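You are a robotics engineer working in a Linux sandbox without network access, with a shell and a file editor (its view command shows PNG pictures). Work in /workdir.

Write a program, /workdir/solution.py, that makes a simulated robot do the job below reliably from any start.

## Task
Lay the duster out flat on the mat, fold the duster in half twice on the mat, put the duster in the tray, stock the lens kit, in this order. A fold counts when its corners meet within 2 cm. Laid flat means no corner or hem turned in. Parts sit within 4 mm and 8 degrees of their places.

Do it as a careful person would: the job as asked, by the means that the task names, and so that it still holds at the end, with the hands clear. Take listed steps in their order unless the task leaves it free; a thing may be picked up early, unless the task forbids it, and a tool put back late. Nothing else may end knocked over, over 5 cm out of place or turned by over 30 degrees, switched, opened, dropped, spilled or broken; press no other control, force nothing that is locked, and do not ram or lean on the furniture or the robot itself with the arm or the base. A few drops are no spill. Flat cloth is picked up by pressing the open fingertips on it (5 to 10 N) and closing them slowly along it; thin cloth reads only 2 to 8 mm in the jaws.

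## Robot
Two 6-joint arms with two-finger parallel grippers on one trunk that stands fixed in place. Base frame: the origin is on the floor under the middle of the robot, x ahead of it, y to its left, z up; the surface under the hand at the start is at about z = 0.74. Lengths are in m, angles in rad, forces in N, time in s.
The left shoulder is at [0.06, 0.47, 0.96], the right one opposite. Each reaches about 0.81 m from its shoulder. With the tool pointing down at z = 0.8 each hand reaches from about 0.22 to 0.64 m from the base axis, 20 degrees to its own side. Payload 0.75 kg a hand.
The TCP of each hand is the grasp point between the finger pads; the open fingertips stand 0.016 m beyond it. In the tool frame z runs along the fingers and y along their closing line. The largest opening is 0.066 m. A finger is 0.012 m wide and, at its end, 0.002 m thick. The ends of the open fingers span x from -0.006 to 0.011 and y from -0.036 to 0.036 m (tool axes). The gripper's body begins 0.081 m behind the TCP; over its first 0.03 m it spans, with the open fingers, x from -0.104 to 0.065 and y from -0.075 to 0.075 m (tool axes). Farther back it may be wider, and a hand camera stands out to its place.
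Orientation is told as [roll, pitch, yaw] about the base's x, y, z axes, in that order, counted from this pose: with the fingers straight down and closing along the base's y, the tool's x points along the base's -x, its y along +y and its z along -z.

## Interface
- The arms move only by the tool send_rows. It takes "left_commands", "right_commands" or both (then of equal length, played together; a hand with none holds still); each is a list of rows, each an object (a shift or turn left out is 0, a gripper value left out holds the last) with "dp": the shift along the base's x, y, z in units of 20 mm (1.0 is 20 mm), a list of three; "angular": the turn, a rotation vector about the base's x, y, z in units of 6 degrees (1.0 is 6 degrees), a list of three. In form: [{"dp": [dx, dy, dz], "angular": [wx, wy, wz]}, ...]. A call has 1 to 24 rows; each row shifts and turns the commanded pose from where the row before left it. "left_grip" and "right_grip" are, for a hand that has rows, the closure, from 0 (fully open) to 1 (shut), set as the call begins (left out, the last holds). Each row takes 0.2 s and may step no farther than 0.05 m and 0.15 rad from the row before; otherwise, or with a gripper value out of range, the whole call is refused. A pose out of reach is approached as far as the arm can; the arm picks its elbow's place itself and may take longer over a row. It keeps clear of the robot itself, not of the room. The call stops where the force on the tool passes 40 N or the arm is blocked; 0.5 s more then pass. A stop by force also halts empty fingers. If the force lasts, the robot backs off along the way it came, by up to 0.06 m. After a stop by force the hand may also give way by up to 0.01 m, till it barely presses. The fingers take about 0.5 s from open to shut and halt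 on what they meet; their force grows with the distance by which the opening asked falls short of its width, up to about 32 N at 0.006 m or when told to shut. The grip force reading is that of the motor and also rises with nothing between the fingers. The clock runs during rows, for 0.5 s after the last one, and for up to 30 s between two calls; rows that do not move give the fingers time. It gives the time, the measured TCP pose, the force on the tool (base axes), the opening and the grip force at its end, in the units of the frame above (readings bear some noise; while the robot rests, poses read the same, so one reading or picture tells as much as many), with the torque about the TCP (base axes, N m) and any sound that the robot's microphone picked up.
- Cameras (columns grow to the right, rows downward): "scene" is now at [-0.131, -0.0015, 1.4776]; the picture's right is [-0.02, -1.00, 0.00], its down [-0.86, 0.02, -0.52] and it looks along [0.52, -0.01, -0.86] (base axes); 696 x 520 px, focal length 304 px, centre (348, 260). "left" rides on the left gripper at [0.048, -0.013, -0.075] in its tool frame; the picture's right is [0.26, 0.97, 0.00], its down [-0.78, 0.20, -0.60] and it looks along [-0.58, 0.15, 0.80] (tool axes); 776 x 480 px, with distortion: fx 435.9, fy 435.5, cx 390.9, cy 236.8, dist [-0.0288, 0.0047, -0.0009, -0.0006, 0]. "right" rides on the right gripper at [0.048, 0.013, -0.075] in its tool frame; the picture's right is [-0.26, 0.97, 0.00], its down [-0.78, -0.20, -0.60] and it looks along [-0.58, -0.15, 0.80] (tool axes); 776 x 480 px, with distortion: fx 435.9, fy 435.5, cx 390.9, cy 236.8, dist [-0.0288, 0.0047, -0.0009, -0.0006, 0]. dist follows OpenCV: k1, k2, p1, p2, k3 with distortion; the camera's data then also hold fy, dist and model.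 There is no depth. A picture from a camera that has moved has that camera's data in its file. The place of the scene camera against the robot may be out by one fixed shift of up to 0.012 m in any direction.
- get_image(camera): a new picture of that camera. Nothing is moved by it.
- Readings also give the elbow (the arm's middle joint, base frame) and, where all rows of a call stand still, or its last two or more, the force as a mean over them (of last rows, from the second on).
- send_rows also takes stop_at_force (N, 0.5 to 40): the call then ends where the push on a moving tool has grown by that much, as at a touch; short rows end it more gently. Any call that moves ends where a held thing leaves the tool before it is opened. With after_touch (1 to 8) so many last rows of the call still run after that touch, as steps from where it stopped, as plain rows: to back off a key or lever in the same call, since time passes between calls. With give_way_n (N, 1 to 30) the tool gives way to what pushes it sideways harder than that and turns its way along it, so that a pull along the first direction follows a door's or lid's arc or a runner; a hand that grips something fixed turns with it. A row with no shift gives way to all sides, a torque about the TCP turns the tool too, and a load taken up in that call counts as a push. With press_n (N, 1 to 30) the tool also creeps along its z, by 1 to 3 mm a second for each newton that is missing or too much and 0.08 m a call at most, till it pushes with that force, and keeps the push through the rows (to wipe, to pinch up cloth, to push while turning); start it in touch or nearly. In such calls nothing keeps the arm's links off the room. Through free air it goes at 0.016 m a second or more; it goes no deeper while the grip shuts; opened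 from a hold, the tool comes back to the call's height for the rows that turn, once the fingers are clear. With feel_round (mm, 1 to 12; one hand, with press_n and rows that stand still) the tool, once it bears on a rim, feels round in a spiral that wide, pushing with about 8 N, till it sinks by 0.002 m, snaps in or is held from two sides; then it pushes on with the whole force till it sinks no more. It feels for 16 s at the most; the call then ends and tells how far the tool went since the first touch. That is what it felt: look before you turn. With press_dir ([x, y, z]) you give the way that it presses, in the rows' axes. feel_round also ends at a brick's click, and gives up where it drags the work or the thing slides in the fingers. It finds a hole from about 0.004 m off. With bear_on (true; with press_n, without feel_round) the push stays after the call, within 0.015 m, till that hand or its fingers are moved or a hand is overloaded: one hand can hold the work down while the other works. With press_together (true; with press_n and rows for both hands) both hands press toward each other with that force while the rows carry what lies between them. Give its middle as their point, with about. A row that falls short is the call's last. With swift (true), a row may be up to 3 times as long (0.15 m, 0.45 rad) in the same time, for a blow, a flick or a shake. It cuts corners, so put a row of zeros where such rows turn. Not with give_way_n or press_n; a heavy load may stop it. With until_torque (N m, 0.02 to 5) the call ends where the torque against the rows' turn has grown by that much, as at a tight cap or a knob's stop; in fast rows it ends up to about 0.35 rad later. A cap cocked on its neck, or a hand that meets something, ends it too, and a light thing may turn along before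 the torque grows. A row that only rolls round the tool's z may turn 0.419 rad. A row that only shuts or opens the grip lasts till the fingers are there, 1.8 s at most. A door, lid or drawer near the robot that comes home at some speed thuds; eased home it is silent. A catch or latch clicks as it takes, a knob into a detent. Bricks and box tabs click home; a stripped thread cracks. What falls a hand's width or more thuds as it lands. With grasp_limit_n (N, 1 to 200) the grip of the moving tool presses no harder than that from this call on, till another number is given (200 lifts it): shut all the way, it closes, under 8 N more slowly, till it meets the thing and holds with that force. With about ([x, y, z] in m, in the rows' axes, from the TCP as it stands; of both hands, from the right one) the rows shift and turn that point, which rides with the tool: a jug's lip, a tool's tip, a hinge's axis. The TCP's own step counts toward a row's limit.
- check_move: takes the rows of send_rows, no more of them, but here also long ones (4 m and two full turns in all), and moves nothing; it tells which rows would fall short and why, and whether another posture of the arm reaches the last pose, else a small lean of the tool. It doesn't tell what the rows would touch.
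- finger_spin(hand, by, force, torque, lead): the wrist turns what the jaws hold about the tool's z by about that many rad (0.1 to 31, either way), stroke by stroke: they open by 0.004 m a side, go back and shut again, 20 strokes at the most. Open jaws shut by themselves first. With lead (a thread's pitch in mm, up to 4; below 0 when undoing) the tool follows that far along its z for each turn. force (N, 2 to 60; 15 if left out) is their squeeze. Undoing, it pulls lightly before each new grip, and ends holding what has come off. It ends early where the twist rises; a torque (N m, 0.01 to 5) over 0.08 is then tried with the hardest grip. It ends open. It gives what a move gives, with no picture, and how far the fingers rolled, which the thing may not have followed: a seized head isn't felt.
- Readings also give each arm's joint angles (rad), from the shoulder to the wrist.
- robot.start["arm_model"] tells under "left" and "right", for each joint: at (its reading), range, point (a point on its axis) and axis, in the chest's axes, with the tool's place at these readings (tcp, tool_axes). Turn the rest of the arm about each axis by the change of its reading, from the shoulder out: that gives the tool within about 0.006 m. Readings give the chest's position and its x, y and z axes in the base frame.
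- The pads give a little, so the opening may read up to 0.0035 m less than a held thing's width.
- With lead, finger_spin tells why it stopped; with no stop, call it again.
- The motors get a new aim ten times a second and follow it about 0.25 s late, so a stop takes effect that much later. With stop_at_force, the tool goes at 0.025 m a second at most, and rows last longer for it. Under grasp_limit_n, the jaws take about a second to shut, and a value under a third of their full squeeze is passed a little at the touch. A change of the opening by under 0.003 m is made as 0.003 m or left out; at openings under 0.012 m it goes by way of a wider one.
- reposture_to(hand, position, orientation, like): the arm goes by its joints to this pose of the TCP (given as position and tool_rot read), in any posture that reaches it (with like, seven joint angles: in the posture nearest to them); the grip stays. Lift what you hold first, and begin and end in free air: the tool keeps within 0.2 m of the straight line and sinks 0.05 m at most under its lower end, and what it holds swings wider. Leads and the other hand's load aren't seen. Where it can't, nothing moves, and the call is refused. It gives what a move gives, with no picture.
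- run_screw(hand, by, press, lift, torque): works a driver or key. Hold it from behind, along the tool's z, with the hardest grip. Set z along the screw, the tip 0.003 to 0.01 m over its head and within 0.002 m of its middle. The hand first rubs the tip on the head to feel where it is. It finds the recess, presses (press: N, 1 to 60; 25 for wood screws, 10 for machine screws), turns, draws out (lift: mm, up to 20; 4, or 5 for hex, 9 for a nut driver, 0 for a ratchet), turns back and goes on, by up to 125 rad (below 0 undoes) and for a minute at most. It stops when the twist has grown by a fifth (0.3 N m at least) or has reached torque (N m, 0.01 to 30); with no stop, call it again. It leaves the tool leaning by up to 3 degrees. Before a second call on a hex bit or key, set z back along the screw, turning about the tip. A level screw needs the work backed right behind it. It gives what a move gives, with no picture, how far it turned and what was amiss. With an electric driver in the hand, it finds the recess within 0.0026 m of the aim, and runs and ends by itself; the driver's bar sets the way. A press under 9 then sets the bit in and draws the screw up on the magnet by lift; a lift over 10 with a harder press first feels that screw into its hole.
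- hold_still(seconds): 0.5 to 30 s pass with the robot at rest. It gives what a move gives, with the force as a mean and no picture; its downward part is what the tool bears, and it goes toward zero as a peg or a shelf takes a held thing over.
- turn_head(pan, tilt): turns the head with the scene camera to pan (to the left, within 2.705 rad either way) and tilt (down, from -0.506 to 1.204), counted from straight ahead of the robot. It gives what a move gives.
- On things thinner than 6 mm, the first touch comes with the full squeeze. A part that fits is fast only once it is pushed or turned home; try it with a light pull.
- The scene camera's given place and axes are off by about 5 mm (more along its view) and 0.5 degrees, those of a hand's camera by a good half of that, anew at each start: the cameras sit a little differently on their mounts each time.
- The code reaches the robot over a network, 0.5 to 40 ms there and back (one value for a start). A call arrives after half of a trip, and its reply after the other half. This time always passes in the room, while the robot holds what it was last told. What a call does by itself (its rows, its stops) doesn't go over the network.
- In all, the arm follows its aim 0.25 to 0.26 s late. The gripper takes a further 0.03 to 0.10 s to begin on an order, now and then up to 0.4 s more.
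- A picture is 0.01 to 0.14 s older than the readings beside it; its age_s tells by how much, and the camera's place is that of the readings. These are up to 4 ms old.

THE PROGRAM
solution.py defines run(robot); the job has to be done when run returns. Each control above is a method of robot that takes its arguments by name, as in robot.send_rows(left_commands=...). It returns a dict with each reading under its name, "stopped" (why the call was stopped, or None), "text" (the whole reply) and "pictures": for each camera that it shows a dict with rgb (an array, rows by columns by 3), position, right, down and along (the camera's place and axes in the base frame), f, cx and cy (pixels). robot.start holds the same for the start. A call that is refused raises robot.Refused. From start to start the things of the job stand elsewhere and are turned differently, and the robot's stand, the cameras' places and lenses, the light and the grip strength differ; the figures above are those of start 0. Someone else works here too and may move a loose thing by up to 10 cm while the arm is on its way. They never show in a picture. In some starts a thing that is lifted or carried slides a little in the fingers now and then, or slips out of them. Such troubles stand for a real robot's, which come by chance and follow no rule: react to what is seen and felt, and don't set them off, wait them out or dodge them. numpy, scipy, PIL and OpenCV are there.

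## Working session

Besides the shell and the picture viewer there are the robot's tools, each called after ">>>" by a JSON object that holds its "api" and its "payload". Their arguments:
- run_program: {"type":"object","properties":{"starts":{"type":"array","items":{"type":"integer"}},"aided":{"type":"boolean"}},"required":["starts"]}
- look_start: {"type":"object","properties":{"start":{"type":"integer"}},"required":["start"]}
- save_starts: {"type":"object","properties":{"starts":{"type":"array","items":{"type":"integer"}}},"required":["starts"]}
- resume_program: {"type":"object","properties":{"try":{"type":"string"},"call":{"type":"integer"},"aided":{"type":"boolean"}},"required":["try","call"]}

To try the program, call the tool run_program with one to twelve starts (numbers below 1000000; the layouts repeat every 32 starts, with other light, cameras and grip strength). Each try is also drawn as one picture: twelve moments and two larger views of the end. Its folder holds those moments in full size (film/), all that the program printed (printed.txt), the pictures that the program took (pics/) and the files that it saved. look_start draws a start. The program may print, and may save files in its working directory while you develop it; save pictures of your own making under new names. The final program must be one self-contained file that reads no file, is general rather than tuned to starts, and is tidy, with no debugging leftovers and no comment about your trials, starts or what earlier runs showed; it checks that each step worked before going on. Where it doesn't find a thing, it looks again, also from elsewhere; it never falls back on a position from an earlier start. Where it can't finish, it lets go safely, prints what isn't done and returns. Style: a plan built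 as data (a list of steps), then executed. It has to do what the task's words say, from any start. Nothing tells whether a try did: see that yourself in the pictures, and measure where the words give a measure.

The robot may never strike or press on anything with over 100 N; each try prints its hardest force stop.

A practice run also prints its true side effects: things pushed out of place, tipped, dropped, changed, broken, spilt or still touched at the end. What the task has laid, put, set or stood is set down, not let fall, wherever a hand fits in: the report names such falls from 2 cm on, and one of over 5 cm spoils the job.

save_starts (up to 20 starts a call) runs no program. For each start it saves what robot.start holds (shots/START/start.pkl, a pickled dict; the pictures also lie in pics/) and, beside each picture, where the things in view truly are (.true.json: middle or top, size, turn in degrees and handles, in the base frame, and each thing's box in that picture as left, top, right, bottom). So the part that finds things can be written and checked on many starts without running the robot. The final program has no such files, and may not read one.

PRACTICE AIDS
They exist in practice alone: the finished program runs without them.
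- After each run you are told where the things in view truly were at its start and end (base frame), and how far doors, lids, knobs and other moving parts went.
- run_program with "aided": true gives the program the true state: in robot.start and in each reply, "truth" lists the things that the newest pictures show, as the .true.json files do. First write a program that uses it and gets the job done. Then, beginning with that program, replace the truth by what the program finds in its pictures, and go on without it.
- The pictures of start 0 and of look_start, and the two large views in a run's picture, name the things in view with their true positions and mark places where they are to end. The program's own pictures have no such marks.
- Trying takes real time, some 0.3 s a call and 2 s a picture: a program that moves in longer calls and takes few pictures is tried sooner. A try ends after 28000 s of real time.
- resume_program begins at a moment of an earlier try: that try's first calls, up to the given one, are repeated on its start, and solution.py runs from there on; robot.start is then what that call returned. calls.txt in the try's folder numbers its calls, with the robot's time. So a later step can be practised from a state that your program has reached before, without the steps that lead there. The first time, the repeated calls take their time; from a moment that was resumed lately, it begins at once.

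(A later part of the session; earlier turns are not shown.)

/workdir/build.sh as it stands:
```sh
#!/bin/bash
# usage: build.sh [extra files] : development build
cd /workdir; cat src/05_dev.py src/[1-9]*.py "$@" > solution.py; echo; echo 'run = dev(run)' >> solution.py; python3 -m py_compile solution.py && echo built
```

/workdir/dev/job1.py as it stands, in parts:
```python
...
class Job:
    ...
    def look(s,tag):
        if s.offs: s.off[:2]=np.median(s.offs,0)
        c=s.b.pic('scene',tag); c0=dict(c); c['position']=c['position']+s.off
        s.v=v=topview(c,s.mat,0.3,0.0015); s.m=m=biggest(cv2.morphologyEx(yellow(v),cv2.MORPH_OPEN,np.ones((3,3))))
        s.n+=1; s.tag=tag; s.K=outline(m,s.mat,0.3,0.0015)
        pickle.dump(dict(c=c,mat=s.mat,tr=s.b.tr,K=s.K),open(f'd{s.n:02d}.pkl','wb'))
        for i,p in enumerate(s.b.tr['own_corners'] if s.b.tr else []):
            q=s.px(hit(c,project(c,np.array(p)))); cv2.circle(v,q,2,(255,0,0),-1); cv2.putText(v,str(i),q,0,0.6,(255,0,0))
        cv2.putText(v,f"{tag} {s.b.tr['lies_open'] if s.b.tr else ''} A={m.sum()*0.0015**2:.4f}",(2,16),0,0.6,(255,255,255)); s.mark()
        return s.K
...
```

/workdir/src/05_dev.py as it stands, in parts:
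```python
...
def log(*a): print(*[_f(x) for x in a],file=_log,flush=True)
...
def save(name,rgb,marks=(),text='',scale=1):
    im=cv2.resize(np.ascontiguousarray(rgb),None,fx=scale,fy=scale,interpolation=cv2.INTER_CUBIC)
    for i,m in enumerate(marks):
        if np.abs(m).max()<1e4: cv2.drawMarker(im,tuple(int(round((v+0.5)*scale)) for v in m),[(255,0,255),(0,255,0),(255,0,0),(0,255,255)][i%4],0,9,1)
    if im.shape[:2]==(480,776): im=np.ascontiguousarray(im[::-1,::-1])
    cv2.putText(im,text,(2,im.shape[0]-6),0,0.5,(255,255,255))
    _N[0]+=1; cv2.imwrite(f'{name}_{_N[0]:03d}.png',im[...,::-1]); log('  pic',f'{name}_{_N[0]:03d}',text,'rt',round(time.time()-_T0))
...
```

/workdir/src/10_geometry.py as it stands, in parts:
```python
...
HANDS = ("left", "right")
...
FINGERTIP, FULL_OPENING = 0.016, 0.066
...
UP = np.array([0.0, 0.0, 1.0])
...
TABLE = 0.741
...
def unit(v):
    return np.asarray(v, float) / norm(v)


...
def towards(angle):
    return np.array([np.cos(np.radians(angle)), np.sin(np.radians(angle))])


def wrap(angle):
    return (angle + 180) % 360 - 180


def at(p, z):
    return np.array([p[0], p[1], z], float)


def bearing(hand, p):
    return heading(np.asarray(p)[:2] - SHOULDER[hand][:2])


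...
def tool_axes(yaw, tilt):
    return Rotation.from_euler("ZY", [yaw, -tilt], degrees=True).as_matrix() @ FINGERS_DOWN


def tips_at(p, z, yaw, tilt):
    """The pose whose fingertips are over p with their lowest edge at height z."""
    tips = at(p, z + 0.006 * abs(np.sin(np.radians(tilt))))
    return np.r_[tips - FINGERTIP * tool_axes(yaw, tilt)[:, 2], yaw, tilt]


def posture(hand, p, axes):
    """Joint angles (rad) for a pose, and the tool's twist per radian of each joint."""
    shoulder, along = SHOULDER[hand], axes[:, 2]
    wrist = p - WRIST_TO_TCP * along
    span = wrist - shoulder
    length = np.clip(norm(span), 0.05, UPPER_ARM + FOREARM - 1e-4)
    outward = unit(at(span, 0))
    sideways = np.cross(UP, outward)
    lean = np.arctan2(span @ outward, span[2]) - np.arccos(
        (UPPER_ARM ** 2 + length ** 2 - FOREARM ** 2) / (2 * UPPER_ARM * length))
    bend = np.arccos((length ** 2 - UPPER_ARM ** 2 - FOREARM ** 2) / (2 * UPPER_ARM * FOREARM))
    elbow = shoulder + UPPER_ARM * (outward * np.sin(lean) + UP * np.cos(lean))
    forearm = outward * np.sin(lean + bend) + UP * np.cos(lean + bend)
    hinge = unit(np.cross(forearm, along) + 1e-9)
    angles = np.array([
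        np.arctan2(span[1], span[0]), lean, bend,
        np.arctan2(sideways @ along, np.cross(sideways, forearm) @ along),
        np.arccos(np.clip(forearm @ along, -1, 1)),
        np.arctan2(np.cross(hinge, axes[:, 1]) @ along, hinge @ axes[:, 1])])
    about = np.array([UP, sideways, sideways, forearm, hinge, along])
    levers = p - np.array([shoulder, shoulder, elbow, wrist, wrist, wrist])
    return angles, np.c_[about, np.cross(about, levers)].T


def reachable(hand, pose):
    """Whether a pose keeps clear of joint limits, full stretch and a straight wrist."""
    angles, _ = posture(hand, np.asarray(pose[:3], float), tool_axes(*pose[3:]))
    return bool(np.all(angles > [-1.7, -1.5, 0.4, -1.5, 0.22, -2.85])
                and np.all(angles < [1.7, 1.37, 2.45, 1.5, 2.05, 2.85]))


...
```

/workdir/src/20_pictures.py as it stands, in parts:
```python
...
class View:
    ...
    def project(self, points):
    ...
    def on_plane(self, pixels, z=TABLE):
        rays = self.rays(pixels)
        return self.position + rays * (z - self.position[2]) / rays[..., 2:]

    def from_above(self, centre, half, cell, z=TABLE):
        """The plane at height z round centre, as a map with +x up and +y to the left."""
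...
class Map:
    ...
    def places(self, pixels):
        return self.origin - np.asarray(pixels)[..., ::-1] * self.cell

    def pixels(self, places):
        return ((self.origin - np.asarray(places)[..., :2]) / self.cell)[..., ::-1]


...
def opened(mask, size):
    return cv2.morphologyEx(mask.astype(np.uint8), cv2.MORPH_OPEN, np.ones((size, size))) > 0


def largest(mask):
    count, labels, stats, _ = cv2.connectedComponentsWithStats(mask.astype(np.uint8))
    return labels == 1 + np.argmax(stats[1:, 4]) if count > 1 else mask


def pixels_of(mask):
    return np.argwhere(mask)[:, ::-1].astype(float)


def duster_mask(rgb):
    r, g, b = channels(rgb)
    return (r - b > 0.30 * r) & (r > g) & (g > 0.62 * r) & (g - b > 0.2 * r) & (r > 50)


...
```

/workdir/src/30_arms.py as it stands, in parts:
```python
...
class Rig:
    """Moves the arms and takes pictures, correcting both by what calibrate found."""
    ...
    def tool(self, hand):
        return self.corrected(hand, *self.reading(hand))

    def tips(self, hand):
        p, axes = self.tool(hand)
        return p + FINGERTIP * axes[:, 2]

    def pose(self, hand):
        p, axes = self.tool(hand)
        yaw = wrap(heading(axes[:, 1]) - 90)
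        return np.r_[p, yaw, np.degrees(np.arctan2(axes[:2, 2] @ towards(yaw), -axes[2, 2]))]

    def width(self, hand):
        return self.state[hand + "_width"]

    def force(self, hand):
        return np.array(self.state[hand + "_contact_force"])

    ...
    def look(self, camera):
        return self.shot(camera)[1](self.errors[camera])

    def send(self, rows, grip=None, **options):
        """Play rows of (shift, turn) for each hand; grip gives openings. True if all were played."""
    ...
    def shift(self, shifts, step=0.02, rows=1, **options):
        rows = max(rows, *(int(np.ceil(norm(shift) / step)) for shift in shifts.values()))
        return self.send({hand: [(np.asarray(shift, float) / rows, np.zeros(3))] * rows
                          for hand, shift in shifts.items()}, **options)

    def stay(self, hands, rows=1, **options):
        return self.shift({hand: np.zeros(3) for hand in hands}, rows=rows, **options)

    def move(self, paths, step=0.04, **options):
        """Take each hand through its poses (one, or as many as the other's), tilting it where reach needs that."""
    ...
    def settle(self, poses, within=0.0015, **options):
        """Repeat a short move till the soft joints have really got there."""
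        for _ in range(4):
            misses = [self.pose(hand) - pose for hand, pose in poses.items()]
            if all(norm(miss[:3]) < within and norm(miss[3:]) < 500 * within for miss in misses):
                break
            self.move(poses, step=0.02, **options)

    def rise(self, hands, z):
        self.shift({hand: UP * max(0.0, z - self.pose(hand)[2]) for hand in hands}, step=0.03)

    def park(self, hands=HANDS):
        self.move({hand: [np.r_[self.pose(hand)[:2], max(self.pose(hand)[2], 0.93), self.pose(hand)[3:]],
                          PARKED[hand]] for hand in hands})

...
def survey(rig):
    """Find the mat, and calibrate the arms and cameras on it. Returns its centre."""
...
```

```bash
cd /workdir; python3 dev/m.py 014 6 320 t; grep -v "  pic" runs/014_start0/log.txt | cut -c1-330
```

```text
(1920, 591)
  > 1 74.4 l [0.247, 0.423, 1.051] [-9, 10] F[-0.3, -0.4, 1.1] w0.0658/0.1 r [0.247, -0.335, 1.045] [29, 9] F[-0.2, -1.6, -0.9] w0.066/0.0  
  > 4 77.6 l [0.376, 0.262, 0.962] [-54, -1] F[-1.9, 1.4, -1.2] w0.0658/0.2 r [0.287, -0.157, 0.97] [50, 9] F[-1.2, -1.7, -1.1] w0.066/0.0  
  > 5 78.3 l [0.376, 0.262, 0.962] [-54, -1] F[-1.7, 1.6, -1.1] w0.0658/0.1 r [0.287, -0.157, 0.97] [50, 9] F[-0.8, -3.0, -0.8] w0.066/0.1  
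  > 8 81.1 l [0.473, 0.286, 0.882] [-116, 1] F[-2.4, 1.4, -0.4] w0.0658/0.1 r [0.326, -0.113, 0.881] [5, 21] F[-0.8, -3.4, 0.4] w0.066/0.1  
  > 9 81.8 l [0.474, 0.286, 0.882] [-116, 1] F[-2.2, 1.1, -0.4] w0.0658/0.2 r [0.326, -0.113, 0.881] [5, 21] F[-0.6, -3.5, 0.0] w0.066/0.1  
  > 12 86.8 l [0.46, 0.163, 0.878] [15, 9] F[-2.8, 3.0, 0.7] w0.0658/0.0 r [0.303, -0.128, 0.881] [95, 15] F[-2.0, -1.7, -0.6] w0.066/0.0  
  > 13 87.5 l [0.46, 0.163, 0.878] [15, 9] F[-1.7, 3.2, 0.2] w0.0658/0.1 r [0.303, -0.128, 0.881] [95, 15] F[-2.2, -2.0, 0.0] w0.066/0.1  
calibrated [0.462, 0.089] [[[0.0, -0.3, -0.0], [-7.0, -0.0, 8.0]], ['left', [-0.3, 0.2, -0.2, 1.0, 0.0, -0.5], [2.0, 1.0, 0.0]], ['right', [0.8, 0.2, -0.2, -2.4, -0.3, 0.8], [1.0, 3.0, 1.0]]] rms px 0.3291 [195, 153, 157, 173, 169, 171, 156]
  > 16 91.4 l [0.253, 0.413, 1.056] [-10, 10] F[0.8, 0.0, 1.2] w0.0658/0.1 r [0.253, -0.325, 1.051] [31, 10] F[1.6, 1.3, -1.2] w0.066/0.2  
=== test right [0.325, 0.075]
  > 17 94.7 r [0.324, 0.067, 0.792] [59, 15] F[0.2, 0.7, 0.5] w0.066/0.1  
  > 18 95.7 r [0.322, 0.066, 0.764] [60, 14] F[-0.9, -4.5, 0.9] w0.066/0.1  
  > 19 96.4 r [0.323, 0.072, 0.769] [60, 15] F[-2.5, -5.5, 0.8] w0.066/0.1  
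  > 20 97.3 r [0.323, 0.073, 0.77] [60, 15] F[-1.9, -6.2, 0.9] w0.066/0.1  
  > 21 98.6 r [0.324, 0.074, 0.764] [60, 15] F[-2.9, -8.1, 6.5] w0.066/0.0  
  > 22 99.5 r [0.323, 0.07, 0.767] [60, 14] F[0.0, -0.1, -1.7] w0.066/0.1  
  > 23 100.4 r [0.32, 0.074, 0.769] [60, 14] F[2.8, 4.1, -1.3] w0.066/0.0  
  > 24 101.7 r [0.32, 0.077, 0.769] [60, 15] F[1.5, 2.4, -0.5] w0.066/0.1  
  > 25 102.7 r [0.318, 0.073, 0.78] [60, 14] F[1.2, 2.6, -1.4] w0.066/0.1  
LEVEL right -4.5398 7.0783
  > 26 103.4 r [0.327, 0.071, 0.773] [60, 16] F[1.7, 4.8, -0.8] w0.066/0.0  
  > 27 104.1 r [0.324, 0.072, 0.773] [60, 15] F[-1.4, -3.2, 0.6] w0.066/0.1  
  > 28 104.8 r [0.324, 0.071, 0.769] [60, 15] F[-2.0, -3.0, 1.9] w0.066/0.0  
  > 29 105.5 r [0.322, 0.071, 0.765] [60, 15] F[-1.6, -3.7, 1.0] w0.066/0.0  
  > 30 106.8 r [0.322, 0.072, 0.761] [60, 15] F[-2.5, -6.5, 7.5] w0.066/0.0  
  > 32 107.8 r [0.319, 0.074, 0.761] [60, 15] F[-3.0, -5.6, 6.7] w0.0499/0.0  
  > 34 109.2 r [0.319, 0.076, 0.761] [60, 15] F[-3.7, -7.1, 7.5] w0.0345/0.1  
  > 36 110.3 r [0.318, 0.076, 0.761] [60, 15] F[-1.7, -3.2, 5.7] w0.02/2.1  
  > 38 111.8 r [0.319, 0.078, 0.761] [60, 16] F[-1.0, -0.4, 9.4] w0.008/0.1  
  > 40 117.4 r [0.319, 0.078, 0.761] [60, 16] F[-1.7, -1.0, 7.7] w0.0/6.3  
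  > 42 118.5 r [0.316, 0.071, 0.786] [60, 14] F[0.7, 3.3, -1.8] w0.0/6.3  
  > 44 119.7 r [0.317, 0.069, 0.786] [60, 13] F[-1.1, 0.6, -2.2] w0.066/0.1  
  > 45 123.2 r [0.255, -0.318, 1.074] [30, 12] F[1.7, 0.9, 0.7] w0.066/0.1  
=== test left [0.45, 0.13]
  > 46 126.1 l [0.451, 0.133, 0.789] [-30, 0] F[1.4, -0.8, 0.4] w0.0658/0.0  
  > 47 127.0 l [0.45, 0.131, 0.769] [-30, 0] F[0.1, -0.7, 0.8] w0.0658/0.0  
  > 48 128.0 l [0.447, 0.128, 0.767] [-30, 0] F[0.9, -0.6, 1.2] w0.0658/0.1  
  > 49 129.3 l [0.447, 0.128, 0.761] [-30, 0] F[-2.1, 1.6, 7.7] w0.0658/0.3  
  > 50 130.2 l [0.442, 0.132, 0.766] [-30, -2] F[1.6, -2.0, -2.3] w0.0658/0.1  
  > 51 131.3 l [0.445, 0.134, 0.774] [-30, -1] F[-2.1, 1.5, 0.1] w0.0658/0.0  
  > 52 132.6 l [0.447, 0.132, 0.768] [-30, 0] F[-1.3, 1.8, 1.1] w0.0658/0.1  
  > 53 133.6 l [0.444, 0.136, 0.777] [-30, -2] F[0.4, -0.3, -1.7] w0.0658/0.1  
LEVEL left -6.2017 4.7724
  > 54 134.4 l [0.451, 0.123, 0.774] [-30, 1] F[1.0, -1.9, -0.9] w0.0658/0.0  
  > 55 135.2 l [0.45, 0.129, 0.769] [-30, 1] F[0.3, -1.7, -0.4] w0.0658/0.1  
  > 56 135.9 l [0.448, 0.131, 0.767] [-30, 0] F[-2.3, 2.0, 0.8] w0.0658/0.1  
  > 57 136.6 l [0.448, 0.131, 0.765] [-30, 0] F[-2.7, 2.8, 0.4] w0.0658/0.0  
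  > 58 138.2 l [0.449, 0.13, 0.758] [-30, -1] F[-5.4, 5.3, 9.3] w0.0658/0.0  
  > 60 140.1 l [0.452, 0.129, 0.758] [-30, 0] F[-3.3, 2.9, 7.2] w0.0071/27.6  
  > 62 141.3 l [0.447, 0.134, 0.788] [-30, -2] F[-0.7, 0.3, -1.9] w0.0018/10.8  
  > 64 142.4 l [0.448, 0.133, 0.79] [-30, -2] F[1.6, -0.8, -1.7] w0.066/0.0  
  > 65 145.8 l [0.258, 0.416, 1.069] [-10, 12] F[1.3, -0.2, 1.1] w0.066/0.0  
=== test left [0.311, 0.192]
  > 66 149.5 l [0.311, 0.192, 0.793] [-90, 0] F[0.6, 0.1, 1.7] w0.066/0.1  
  > 67 150.4 l [0.311, 0.192, 0.768] [-90, 0] F[0.2, -0.4, 1.4] w0.066/0.1  
  > 68 151.3 l [0.306, 0.195, 0.765] [-91, 0] F[-2.6, 1.3, 0.2] w0.066/0.0  
  > 69 152.6 l [0.306, 0.195, 0.761] [-90, -1] F[-4.1, 5.9, 12.5] w0.0653/0.0  
  > 70 153.6 l [0.304, 0.197, 0.774] [-91, -1] F[-0.8, -0.5, -0.9] w0.066/0.0  
  > 71 154.5 l [0.309, 0.195, 0.777] [-90, -1] F[1.2, -2.2, -2.0] w0.066/0.0  
  > 72 155.8 l [0.312, 0.193, 0.773] [-90, 0] F[0.4, 0.0, 0.7] w0.066/0.1  
  > 73 156.8 l [0.31, 0.197, 0.79] [-90, -1] F[1.3, -1.0, -1.7] w0.066/0.1  
LEVEL left -10.1645 7.1601
  > 74 157.9 l [0.308, 0.191, 0.772] [-90, 1] F[-1.5, 1.2, 0.8] w0.066/0.1  
  > 75 158.8 l [0.309, 0.191, 0.765] [-90, 0] F[-1.4, 2.3, 0.3] w0.066/0.0  
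  > 76 159.5 l [0.312, 0.192, 0.765] [-90, 0] F[-2.4, 2.4, 1.3] w0.066/0.1  
  > 77 160.8 l [0.313, 0.192, 0.758] [-90, 0] F[-4.5, 4.5, 10.7] w0.0655/0.3  
  > 79 166.3 l [0.316, 0.191, 0.758] [-90, 0] F[-3.3, 2.8, 8.1] w0.0501/0.1  
  > 81 168.0 l [0.317, 0.19, 0.758] [-90, 0] F[-2.4, 3.1, 10.4] w0.0352/0.0  
  > 83 169.2 l [0.318, 0.19, 0.758] [-90, 0] F[-1.4, 0.8, 8.8] w0.02/0.0  
  > 85 170.3 l [0.317, 0.189, 0.758] [-89, 0] F[-3.4, -0.9, 4.5] w0.0113/0.0 stopped in row 1 (left hand): the held thing left the tool; the commanded pose is now the measured o 
  > 87 175.9 l [0.317, 0.189, 0.758] [-89, 1] F[-3.1, 2.1, 8.1] w0.0028/4.1  
  > 89 177.0 l [0.315, 0.193, 0.799] [-89, 0] F[-0.7, 0.0, -0.9] w0.0016/32.2  
  > 91 178.2 l [0.315, 0.192, 0.799] [-89, 0] F[-0.1, 0.0, -2.1] w0.066/0.0  
  > 92 182.3 l [0.256, 0.412, 1.057] [-11, 11] F[1.4, -0.7, 1.2] w0.066/0.1  
```

View /workdir/pics/a.png

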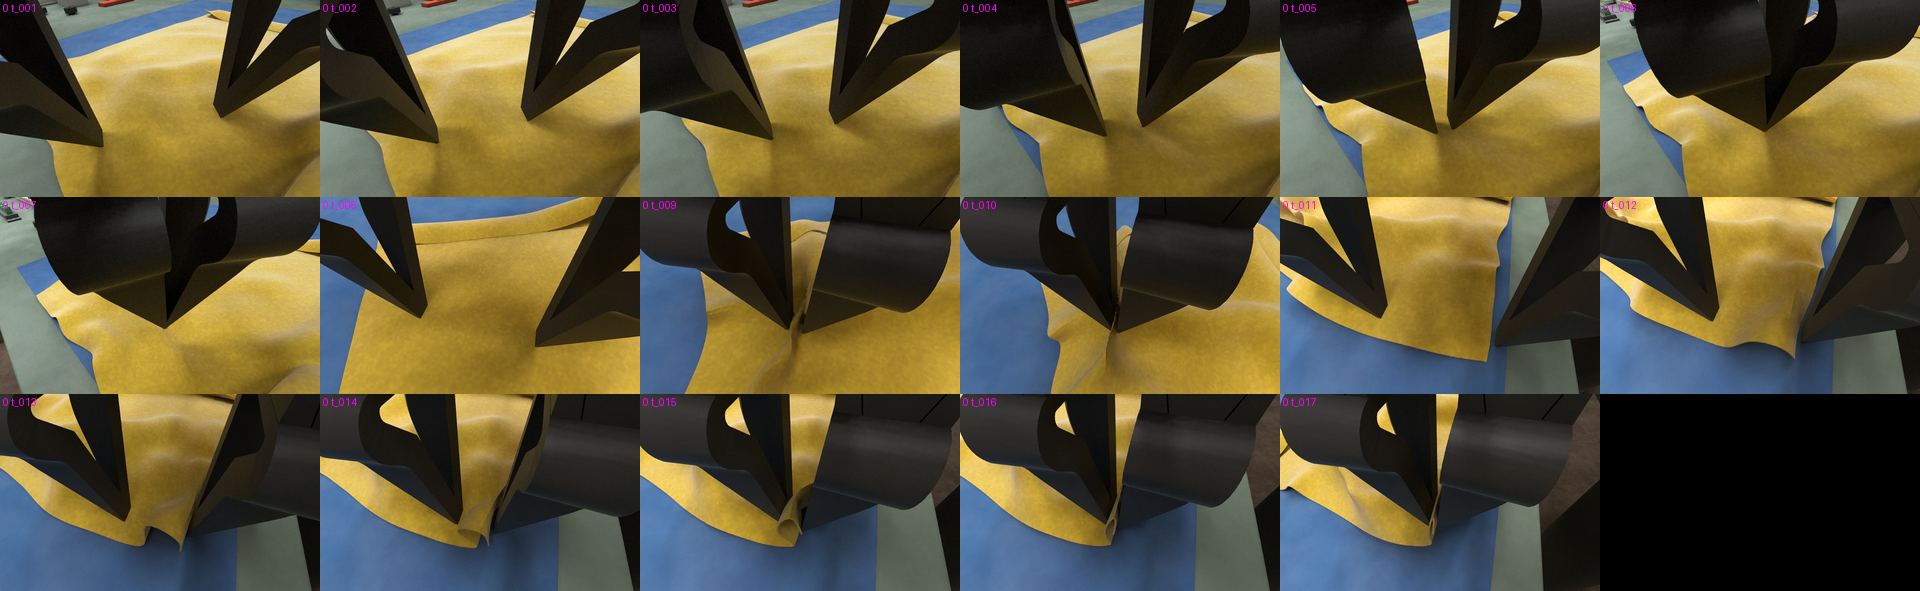

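```bash
cd /workdir; cat > dev/x1.py <<'E'
def run(robot):
    rig=Rig(robot); mat=survey(rig); rig.park()
    P=dict(press_n=7,press_dir=[0,0,-1])
    def roll(h): return np.degrees(np.arcsin(rig.tool(h)[1][2,1]))
    def rock(h,to,yaw,rows=4):
        rig.send({h:[(np.zeros(3),at(towards(yaw),0)*np.radians(to-roll(h))/2)]*2+[(np.zeros(3),np.zeros(3))]*rows},**P)
        log('rock',round(roll(h),2),round((rig.tips(h)[2]-0.741)*1000,2),'tq',np.array(rig.state[h+'_wrist_torque'])@at(towards(yaw),0))
        return roll(h),rig.tips(h)[2]
    def level(h,yaw):
        (r1,z1),(r2,z2)=rock(h,-4,yaw,8),rock(h,4,yaw)
        r=(r1+r2)/2+np.degrees((z1-z2)/0.068)
        log('LEVEL',h,r,((z1+z2)/2-0.034*np.radians(r2-r1)/2-0.741)*1000)
        rock(h,r,yaw,2); rock(h,r,yaw,2)
    for h,p,yaw,tilt,seq in [('right',(0.325,0.075),60,15,[0]),('right',(0.42,0.075),55,35,[0]),('left',(0.47,0.15),-30,30,[0])]:
        log('=== test',h,p)
        rig.move({h:[tips_at(p,0.85,yaw,tilt),tips_at(p,0.775,yaw,tilt)]},grip={h:0.066})
        rig.settle({h:tips_at(p,0.751,yaw,tilt)},0.003); level(h,yaw); save('t',rig.look(h).rgb)
        for w in seq:
            rig.stay([h],1,grip={h:w},**P); save('t',rig.look(h).rgb)
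        rig.shift({h:UP*0.06}); save('t',rig.look(h).rgb)
        rig.stay([h],1,grip={h:0.066}); rig.park([h])
E
./build.sh dev/x1.py
```

```text
built
```

>>> {"api": "resume_program", "payload": {"try": "010_start0", "call": 60}}

```text
start 0: the program ran to its end; ended at 158 s after 59 calls; force stops 0; side effects: none; picture: runs/015_start0/film.png
truly, at the start (base frame, m): duster middle [0.465, 0.035, 0.756], its own corners [[0.46, 0.122, 0.741], [0.512, 0.048, 0.754], [0.449, -0.105, 0.743], [0.418, 0.025, 0.745]], 19% lying open; mat top [0.463, 0.089, 0.741], turned -90.0 degrees; tray top [0.403, -0.236, 0.744], turned -90.0 degrees; lens spray bottle middle [0.498, -0.416, 0.788], turned -163.0 degrees; lens brush middle [0.546, -0.381, 0.79], turned -57.0 degrees; air blower middle [0.737, -0.421, 0.79], turned 53.0 degrees; swab tube middle [0.309, -0.417, 0.78], turned 154.0 degrees; tray middle [0.435, -0.236, 0.752], turned -90.0 degrees
truly, at the end (base frame, m): duster middle [0.412, 0.065, 0.75], its own corners [[0.267, 0.175, 0.741], [0.267, -0.056, 0.749], [0.57, -0.042, 0.747], [0.508, 0.179, 0.746]], 65% lying open; mat top [0.463, 0.089, 0.741], turned -90.0 degrees; tray top [0.403, -0.236, 0.744], turned -90.0 degrees; lens spray bottle middle [0.498, -0.416, 0.788], turned -163.0 degrees; lens brush middle [0.546, -0.381, 0.79], turned -57.0 degrees; air blower middle [0.737, -0.421, 0.79], turned 53.0 degrees; swab tube middle [0.309, -0.417, 0.78], turned 154.0 degrees; thumb nut middle [0.348, 0.434, 0.747], turned -90.0 degrees; thumb nut middle [0.383, 0.499, 0.747], turned -90.0 degrees; thumb nut middle [0.423, 0.434, 0.747], turned -90.0 degrees; screw terminal middle [0.323, 0.584, 0.756],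 turned -90.0 degrees; screw terminal middle [0.323, 0.616, 0.756], turned -90.0 degrees; supply module middle [0.473, 0.544, 0.761], turned -95.0 degrees; tray middle [0.435, -0.236, 0.752], turned -90.0 degrees; clamp bar middle [0.538, 0.439, 0.744], turned 0.0 degrees
```

```bash
cd /workdir; python3 dev/m.py 015 3 500 t; grep -v "  pic" runs/015_start0/log.txt | cut -c1-330 | sed -n '8,$p'
```

```text
(1500, 927)
calibrated [0.462, 0.089] [[[0.0, -0.3, -0.0], [-7.0, -1.0, 8.0]], ['left', [-0.5, 0.3, -0.4, 1.0, 0.2, -0.7], [2.0, 0.0, -1.0]], ['right', [0.8, 0.2, -0.2, -2.4, -0.2, 0.7], [1.0, 3.0, 1.0]]] rms px 0.3508 [195, 154, 157, 167, 168, 171, 157]
  > 16 91.5 l [0.254, 0.413, 1.056] [-10, 10] F[1.5, 0.2, 0.8] w0.0658/0.1 r [0.254, -0.325, 1.051] [31, 10] F[1.7, 0.9, -0.9] w0.066/0.1  
=== test right [0.325, 0.075]
  > 17 94.8 r [0.323, 0.067, 0.791] [59, 15] F[0.7, 0.5, 1.4] w0.066/0.0  
  > 18 95.7 r [0.321, 0.067, 0.762] [60, 14] F[-2.5, -4.2, 0.9] w0.066/0.0  
  > 19 96.5 r [0.323, 0.07, 0.766] [60, 15] F[-2.7, -4.5, 0.5] w0.066/0.1  
  > 20 99.1 r [0.325, 0.074, 0.764] [60, 16] F[-2.7, -7.0, 8.0] w0.0658/0.0  
rock -4.13 7.29 tq 0.2338
  > 21 100.8 r [0.327, 0.074, 0.763] [60, 16] F[-1.2, -4.4, 9.8] w0.066/0.1  
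rock 3.64 6.42 tq -0.4258
LEVEL right 0.4867 4.5487
  > 22 102.1 r [0.325, 0.075, 0.761] [60, 16] F[-0.5, -1.7, 6.2] w0.066/0.1  
rock 0.84 5.12 tq -0.152
  > 23 103.4 r [0.325, 0.075, 0.761] [60, 16] F[-2.2, -2.4, 8.5] w0.066/0.1  
rock 0.84 5.02 tq -0.3269
  > 25 105.6 r [0.329, 0.076, 0.761] [60, 17] F[-0.6, -3.6, 7.4] w0.0016/32.0  
  > 27 106.7 r [0.322, 0.068, 0.79] [60, 13] F[-0.5, -0.2, -2.2] w0.0016/31.9  
  > 29 108.0 r [0.323, 0.069, 0.793] [60, 14] F[2.1, 2.9, -1.7] w0.0658/0.0  
  > 30 111.5 r [0.254, -0.319, 1.074] [30, 13] F[1.3, 1.1, 1.5] w0.0658/0.1  
=== test right [0.42, 0.075]
  > 31 114.8 r [0.411, 0.061, 0.782] [55, 33] F[-1.4, -1.9, 1.2] w0.0658/0.1  
  > 32 115.5 r [0.414, 0.065, 0.767] [55, 35] F[-2.4, -3.1, 1.9] w0.0658/0.1  
  > 33 118.1 r [0.418, 0.068, 0.764] [55, 36] F[-3.9, -7.7, 9.1] w0.0658/0.1  
rock -3.6 9.71 tq 0.2384
  > 34 119.8 r [0.421, 0.07, 0.764] [55, 37] F[-1.5, -5.8, 8.9] w0.066/0.2  
rock 3.59 9.68 tq -0.2802
LEVEL right 0.0275 7.561
  > 35 121.1 r [0.42, 0.07, 0.762] [55, 37] F[-2.4, -2.6, 6.4] w0.0658/0.1  
rock 0.2 7.7 tq -0.0156
  > 36 122.4 r [0.42, 0.07, 0.762] [55, 37] F[-2.8, -6.9, 9.3] w0.0658/0.1  
rock 0.2 7.7 tq 0.0754
  > 38 128.0 r [0.417, 0.073, 0.762] [55, 37] F[-2.7, -2.5, 7.7] w0.0018/8.3  
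  > 40 129.2 r [0.416, 0.068, 0.795] [55, 35] F[3.4, 4.0, -2.2] w0.0018/7.8  
  > 42 130.3 r [0.415, 0.067, 0.794] [55, 34] F[2.1, 3.6, -1.6] w0.066/0.0  
  > 43 134.0 r [0.254, -0.321, 1.074] [30, 12] F[0.6, 0.7, 1.8] w0.066/0.1  
=== test left [0.47, 0.15]
  > 44 137.0 l [0.463, 0.156, 0.792] [-30, 30] F[0.7, -0.4, 1.9] w0.0658/0.0  
  > 45 137.9 l [0.46, 0.157, 0.764] [-30, 28] F[-2.1, 1.1, 0.6] w0.0658/0.1  
  > 46 138.6 l [0.462, 0.155, 0.766] [-30, 28] F[-2.3, 0.5, 0.8] w0.0658/0.1  
  > 47 139.3 l [0.463, 0.154, 0.767] [-30, 28] F[-1.6, 1.4, -0.1] w0.0658/0.1  
  > 48 140.0 l [0.464, 0.154, 0.768] [-30, 28] F[-1.9, 1.0, 0.5] w0.0658/0.1  
  > 49 142.6 l [0.465, 0.148, 0.762] [-30, 29] F[-4.5, 3.1, 10.9] w0.0658/0.0  
rock -4.22 6.77 tq 0.3394
  > 50 144.3 l [0.467, 0.15, 0.762] [-30, 29] F[-4.6, 3.0, 8.9] w0.0658/0.1  
rock 3.96 7.24 tq -0.2239
LEVEL left -0.5246 4.578
  > 51 145.6 l [0.468, 0.149, 0.76] [-30, 29] F[-3.5, 3.8, 8.3] w0.066/0.5  
rock -0.44 4.8 tq 0.2858
  > 52 146.9 l [0.468, 0.149, 0.76] [-30, 29] F[-3.5, 2.4, 9.0] w0.066/0.2  
rock -0.44 4.7 tq 0.3937
  > 54 152.5 l [0.472, 0.154, 0.76] [-29, 29] F[-1.4, 2.0, 6.9] w0.0023/11.6  
  > 56 153.7 l [0.464, 0.155, 0.802] [-30, 27] F[0.4, -0.6, -2.4] w0.0023/12.1  
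  > 58 154.9 l [0.464, 0.155, 0.802] [-30, 27] F[0.4, -0.2, -1.4] w0.066/0.0  
  > 59 158.2 l [0.257, 0.411, 1.065] [-10, 12] F[0.8, -1.2, 2.0] w0.066/0.0  
```

View /workdir/pics/a.png

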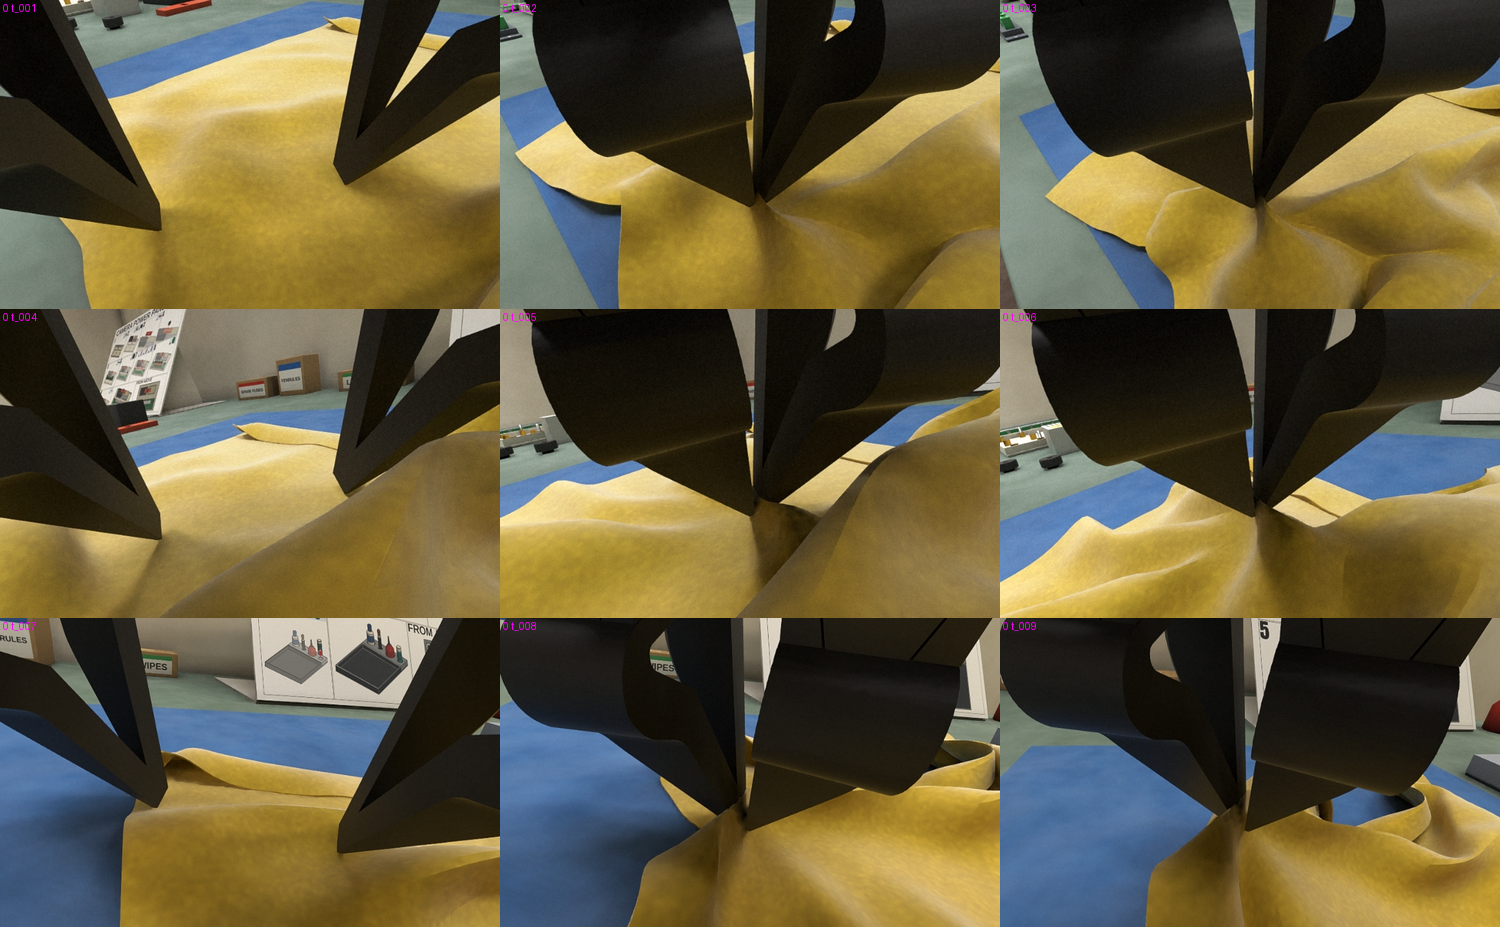

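```bash
cd /workdir; python3 - <<'E'
s=open('src/10_geometry.py').read()
old=s[s.index('def tips_at'):s.index('def posture')]
new='''def tips_at(p, z, yaw, tilt):
    """The pose that has the lowest edge of the fingertips over p at height z."""
    edge = [np.interp(tilt, [-8, 8], [-0.005, 0.009]), 0, FINGERTIP]
    return np.r_[at(p, z) - tool_axes(yaw, tilt) @ edge, yaw, tilt]


'''
open('src/10_geometry.py','w').write(s.replace(old,new))
E
cat > src/40_pinch.py <<'E'


# ---------------------------------------------------------------- taking hold of cloth

PRESS = {"press_n": 7, "press_dir": [0, 0, -1]}


@dataclass
class Hold:
    """A tip of the cloth, the way it points, and the heading that the pinched pleat should have."""
    point: np.ndarray
    outward: np.ndarray
    pleat: float
    opening: float = 0.04


def wrist_for(hand, point, pleat, leeway=50):
    """(cost, yaw, tilt) of the best way to stand the fingertips on a point, or None."""
    ahead = bearing(hand, point)
    margin = 0.02 * towards(ahead)
    options = []
    for off in range(-leeway, leeway + 1, 10):
        for yaw in (ahead + wrap(pleat + off - ahead), ahead + wrap(pleat + off + 180 - ahead)):
            if abs(yaw - ahead) > 115:
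                continue
            for tilt in range(0, 46, 3):
                if all(reachable(hand, tips_at(point + margin * side, z, yaw, tilt))
                       for side, z in [(1, TABLE), (-1, TABLE), (0, TABLE + 0.06)]):
                    options.append((abs(off) + 0.3 * tilt + 0.1 * abs(yaw - ahead), yaw, tilt))
                    break
    return min(options, default=None)


def roll_of(rig, hand):
    return np.degrees(np.arcsin(rig.tool(hand)[1][2, 1]))


def rock(rig, rolls, rows):
    """Press the fingertips down while rolling them. Returns each hand's roll and height."""
    still = np.zeros(3)
    rig.send({hand: [(still, at(towards(rig.pose(hand)[3]), 0) * np.radians(roll - roll_of(rig, hand)) / 2)] * 2
              + [(still, still)] * rows for hand, roll in rolls.items()}, **PRESS)
    return {hand: (roll_of(rig, hand), rig.tips(hand)[2]) for hand in rolls}


def press_level(rig, hands):
    """Press both fingertips of each hand on the table: it sits lowest where they are level."""
    one = rock(rig, dict.fromkeys(hands, -4), 7)
    other = rock(rig, dict.fromkeys(hands, 4), 2)
    level = {hand: np.clip((one[hand][0] + other[hand][0]) / 2 + np.degrees(
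        (one[hand][1] - other[hand][1]) / (rig.width(hand) + 0.002)), -3, 3) for hand in hands}
    got = rock(rig, level, 1)
    log("level", level, got)  #D
    if any(abs(got[hand][0] - level[hand]) > 0.5 for hand in hands):
        got = rock(rig, level, 1)
        log("level", level, got)  #D


def pinch_spot(rig, hand, hold, yaw):
    """Where to close the jaws, from a close look at the cloth's tip."""
    patch = rig.look(hand).from_above(hold.point, 0.07, 0.0005, TABLE + 0.002)
    mask = opened(duster_mask(patch.rgb), 5)
    cloth = patch.places(pixels_of(mask))
    near = cloth[norm(cloth - hold.point, axis=1) < 0.03]
    if len(near) < 50:
        save("h", patch.rgb, [patch.pixels(hold.point)], hand + " none")  #D
        return None
    tip = near[np.argmax(near @ hold.outward)]
    inward = unit(cloth[norm(cloth - tip, axis=1) < 0.025].mean(0) - tip)
    across, steps = towards(yaw + 90), np.arange(-0.04, 0.0401, 0.001)
    for depth in np.arange(0.012, 0.03, 0.002):
        line = tip + depth * inward + steps[:, None] * across
        columns, rows = np.clip(patch.pixels(line).round().astype(int), 0, len(mask) - 1).T
        covered = steps[mask[rows, columns]]
        if len(covered) > 700 * hold.opening:
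            break
    if len(covered) == 0:
        return None
    slack = (np.ptp(covered) - hold.opening) / 2 - 0.005
    middle = (covered[0] + covered[-1]) / 2
    spot = tip + depth * inward + across * (middle - np.clip(middle, -slack, slack) if slack > 0 else middle)
    save("h", patch.rgb, patch.pixels(np.array([hold.point, tip, spot + across * hold.opening / 2, spot - across * hold.opening / 2])), hand)  #D
    return spot


def holding(rig, hand):
    return rig.width(hand) > 0.0005


def pinch(rig, holds):
    """Pinch up the cloth at each hand's hold. True if every hand has it."""
    wrists = {hand: wrist_for(hand, hold.point, hold.pleat)[1:] for hand, hold in holds.items()}
    rig.rise(holds, 0.88)
    rig.move({hand: [tips_at(hold.point, 0.86, *wrists[hand]),
                     tips_at(hold.point - 0.008 * towards(wrists[hand][0]), 0.785, *wrists[hand])]
              for hand, hold in holds.items()}, grip=dict.fromkeys(holds, FULL_OPENING))
    waiting = list(holds)
    for attempt in range(3):
        spots = {hand: pinch_spot(rig, hand, holds[hand], wrists[hand][0]) for hand in waiting}
        if any(spot is None for spot in spots.values()):
            return False
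        poses = {hand: tips_at(spot, TABLE + 0.009, *wrists[hand]) for hand, spot in spots.items()}
        rig.move({hand: pose + [0, 0, 0.012, 0, 0] for hand, pose in poses.items()}, step=0.015,
                 grip={hand: holds[hand].opening for hand in waiting})
        rig.settle(poses, 0.002)
        press_level(rig, waiting)
        for hand in waiting: save("h", rig.look(hand).rgb, text=hand)  #D
        if not rig.stay(waiting, grip=dict.fromkeys(waiting, 0), **PRESS):
            rig.stay(waiting, grip=dict.fromkeys(waiting, 0), **PRESS)
        rig.shift({hand: 0.055 * UP for hand in waiting})
        for hand in waiting: save("h", rig.look(hand).rgb, text=f"{hand} {rig.width(hand)}")  #D
        waiting = [hand for hand in waiting if not holding(rig, hand)]
        if not waiting:
            return True
        for hand in waiting:
            holds[hand].opening = min(FULL_OPENING, holds[hand].opening + 0.013)
        rig.move({hand: tips_at(holds[hand].point, 0.785, *wrists[hand]) for hand in waiting},
                 grip=dict.fromkeys(waiting, FULL_OPENING))
    return False


def span(rig):
    return norm(rig.tips("left") - rig.tips("right"))


def stretch(rig, most):
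    """Part the hands till the cloth is taut. Returns the width between them."""
    apart = unit(rig.tips("left") - rig.tips("right"))
    for _ in range(8):
        tension = (rig.force("right") - rig.force("left")) @ apart / 2
        log("stretch", span(rig), tension)  #D
        if tension > 7 or span(rig) > most or not all(holding(rig, hand) for hand in HANDS):
            break
        way = apart * (most + 0.01 - span(rig)) / 2
        rig.shift({"left": way, "right": -way}, step=0.003, stop_at_force=6)
    return span(rig)
E
cat > dev/x2.py <<'E'
def top(rig,mat,tag=''):
    v=rig.look('scene'); m=v.from_above(mat,0.27,0.0015); t=TRUTH.get('duster')
    A=largest(duster_mask(m.rgb)).sum()*0.0015**2
    log('TOP',tag,t and (t['own_corners'],t['lies_open'],t['top_z']),A)
    save('v',m.rgb,[m.pixels(v.on_plane(v.project(p))) for p in t['own_corners']] if t else [],f"{tag} {t and t['lies_open']} A={A:.4f}")
def both(x,z,w,yr,yaw=80,tilt=8):
    return {'left':tips_at((x,yr+w),z,-yaw,tilt),'right':tips_at((x,yr),z,yaw,tilt)}
def path(rig,*ws,**kw):
    P=[both(*w) for w in ws]; rig.move({h:[p[h] for p in P] for h in HANDS},**kw)
def run(robot):
    rig=Rig(robot); mat=survey(rig); rig.park(); top(rig,mat)
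    ok=pinch(rig,{'left':Hold(np.array([0.273,0.204]),towards(135),90),'right':Hold(np.array([0.267,-0.057]),towards(-135),90)})
    log('pinched',ok); w=span(rig); yr=mat[1]-0.15; xn=mat[0]-0.19
    path(rig,(0.33,0.92,w,yr),(0.42,1.09,w-0.01,yr))
    w=stretch(rig,0.34); save('s',rig.look('scene').rgb[40:340,200:560]); log(TRUTH['duster'])
    w-=0.004
    path(rig,(xn+0.35,1.08,w,yr,60),(xn+0.31,1.01,w,yr,60),(xn+0.16,0.88,w,yr,80),(xn+0.04,0.775,w,yr,90),step=0.025)
    rig.settle(both(xn+0.04,0.755,w,yr,90),0.003)
    for h in HANDS: save('h',rig.look(h).rgb)
    rig.stay(HANDS,grip=dict.fromkeys(HANDS,0.05))
    for h in HANDS: save('h',rig.look(h).rgb)
    rig.shift({h:np.array([-0.06,0,0.0]) for h in HANDS},step=0.015)
    rig.shift({h:np.array([0.03,0,0.05]) for h in HANDS})
    for h in HANDS: save('h',rig.look(h).rgb)
    rig.park(); top(rig,mat)
E
./build.sh dev/x2.py
```

```text
built
```

>>> {"api": "resume_program", "payload": {"try": "010_start0", "call": 60, "aided": true}}

```text
start 0: the program ran to its end; ended at 144 s after 59 calls; force stops 0; side effects: none; picture: runs/016_start0/film.png
truly, at the start (base frame, m): duster middle [0.465, 0.035, 0.756], its own corners [[0.46, 0.122, 0.741], [0.512, 0.048, 0.754], [0.449, -0.105, 0.743], [0.418, 0.025, 0.745]], 19% lying open; mat top [0.463, 0.089, 0.741], turned -90.0 degrees; tray top [0.403, -0.236, 0.744], turned -90.0 degrees; lens spray bottle middle [0.498, -0.416, 0.788], turned -163.0 degrees; lens brush middle [0.546, -0.381, 0.79], turned -57.0 degrees; air blower middle [0.737, -0.421, 0.79], turned 53.0 degrees; swab tube middle [0.309, -0.417, 0.78], turned 154.0 degrees; tray middle [0.435, -0.236, 0.752], turned -90.0 degrees
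truly, at the end (base frame, m): duster middle [0.413, 0.075, 0.745], its own corners [[0.302, 0.208, 0.741], [0.31, -0.068, 0.742], [0.561, -0.084, 0.746], [0.556, 0.231, 0.751]], 85% lying open; mat top [0.463, 0.089, 0.741], turned -90.0 degrees; tray top [0.403, -0.236, 0.744], turned -90.0 degrees; lens spray bottle middle [0.498, -0.416, 0.788], turned -163.0 degrees; lens brush middle [0.546, -0.381, 0.79], turned -57.0 degrees; air blower middle [0.737, -0.421, 0.79], turned 53.0 degrees; swab tube middle [0.309, -0.417, 0.78], turned 154.0 degrees; thumb nut middle [0.348, 0.434, 0.747], turned -90.0 degrees; thumb nut middle [0.383, 0.499, 0.747], turned -90.0 degrees; screw terminal middle [0.323, 0.584, 0.756], turned -90.0 degrees; thumb nut middle [0.423, 0.434, 0.747], turned -90.0 degrees; screw terminal middle [0.323, 0.616, 0.756], turned -90.0 degrees; supply module middle [0.473, 0.544, 0.761], turned -95.0 degrees; tray middle [0.435, -0.236, 0.752], turned -90.0 degrees; clamp bar middle [0.538, 0.439, 0.744], turned 0.0 degrees
```

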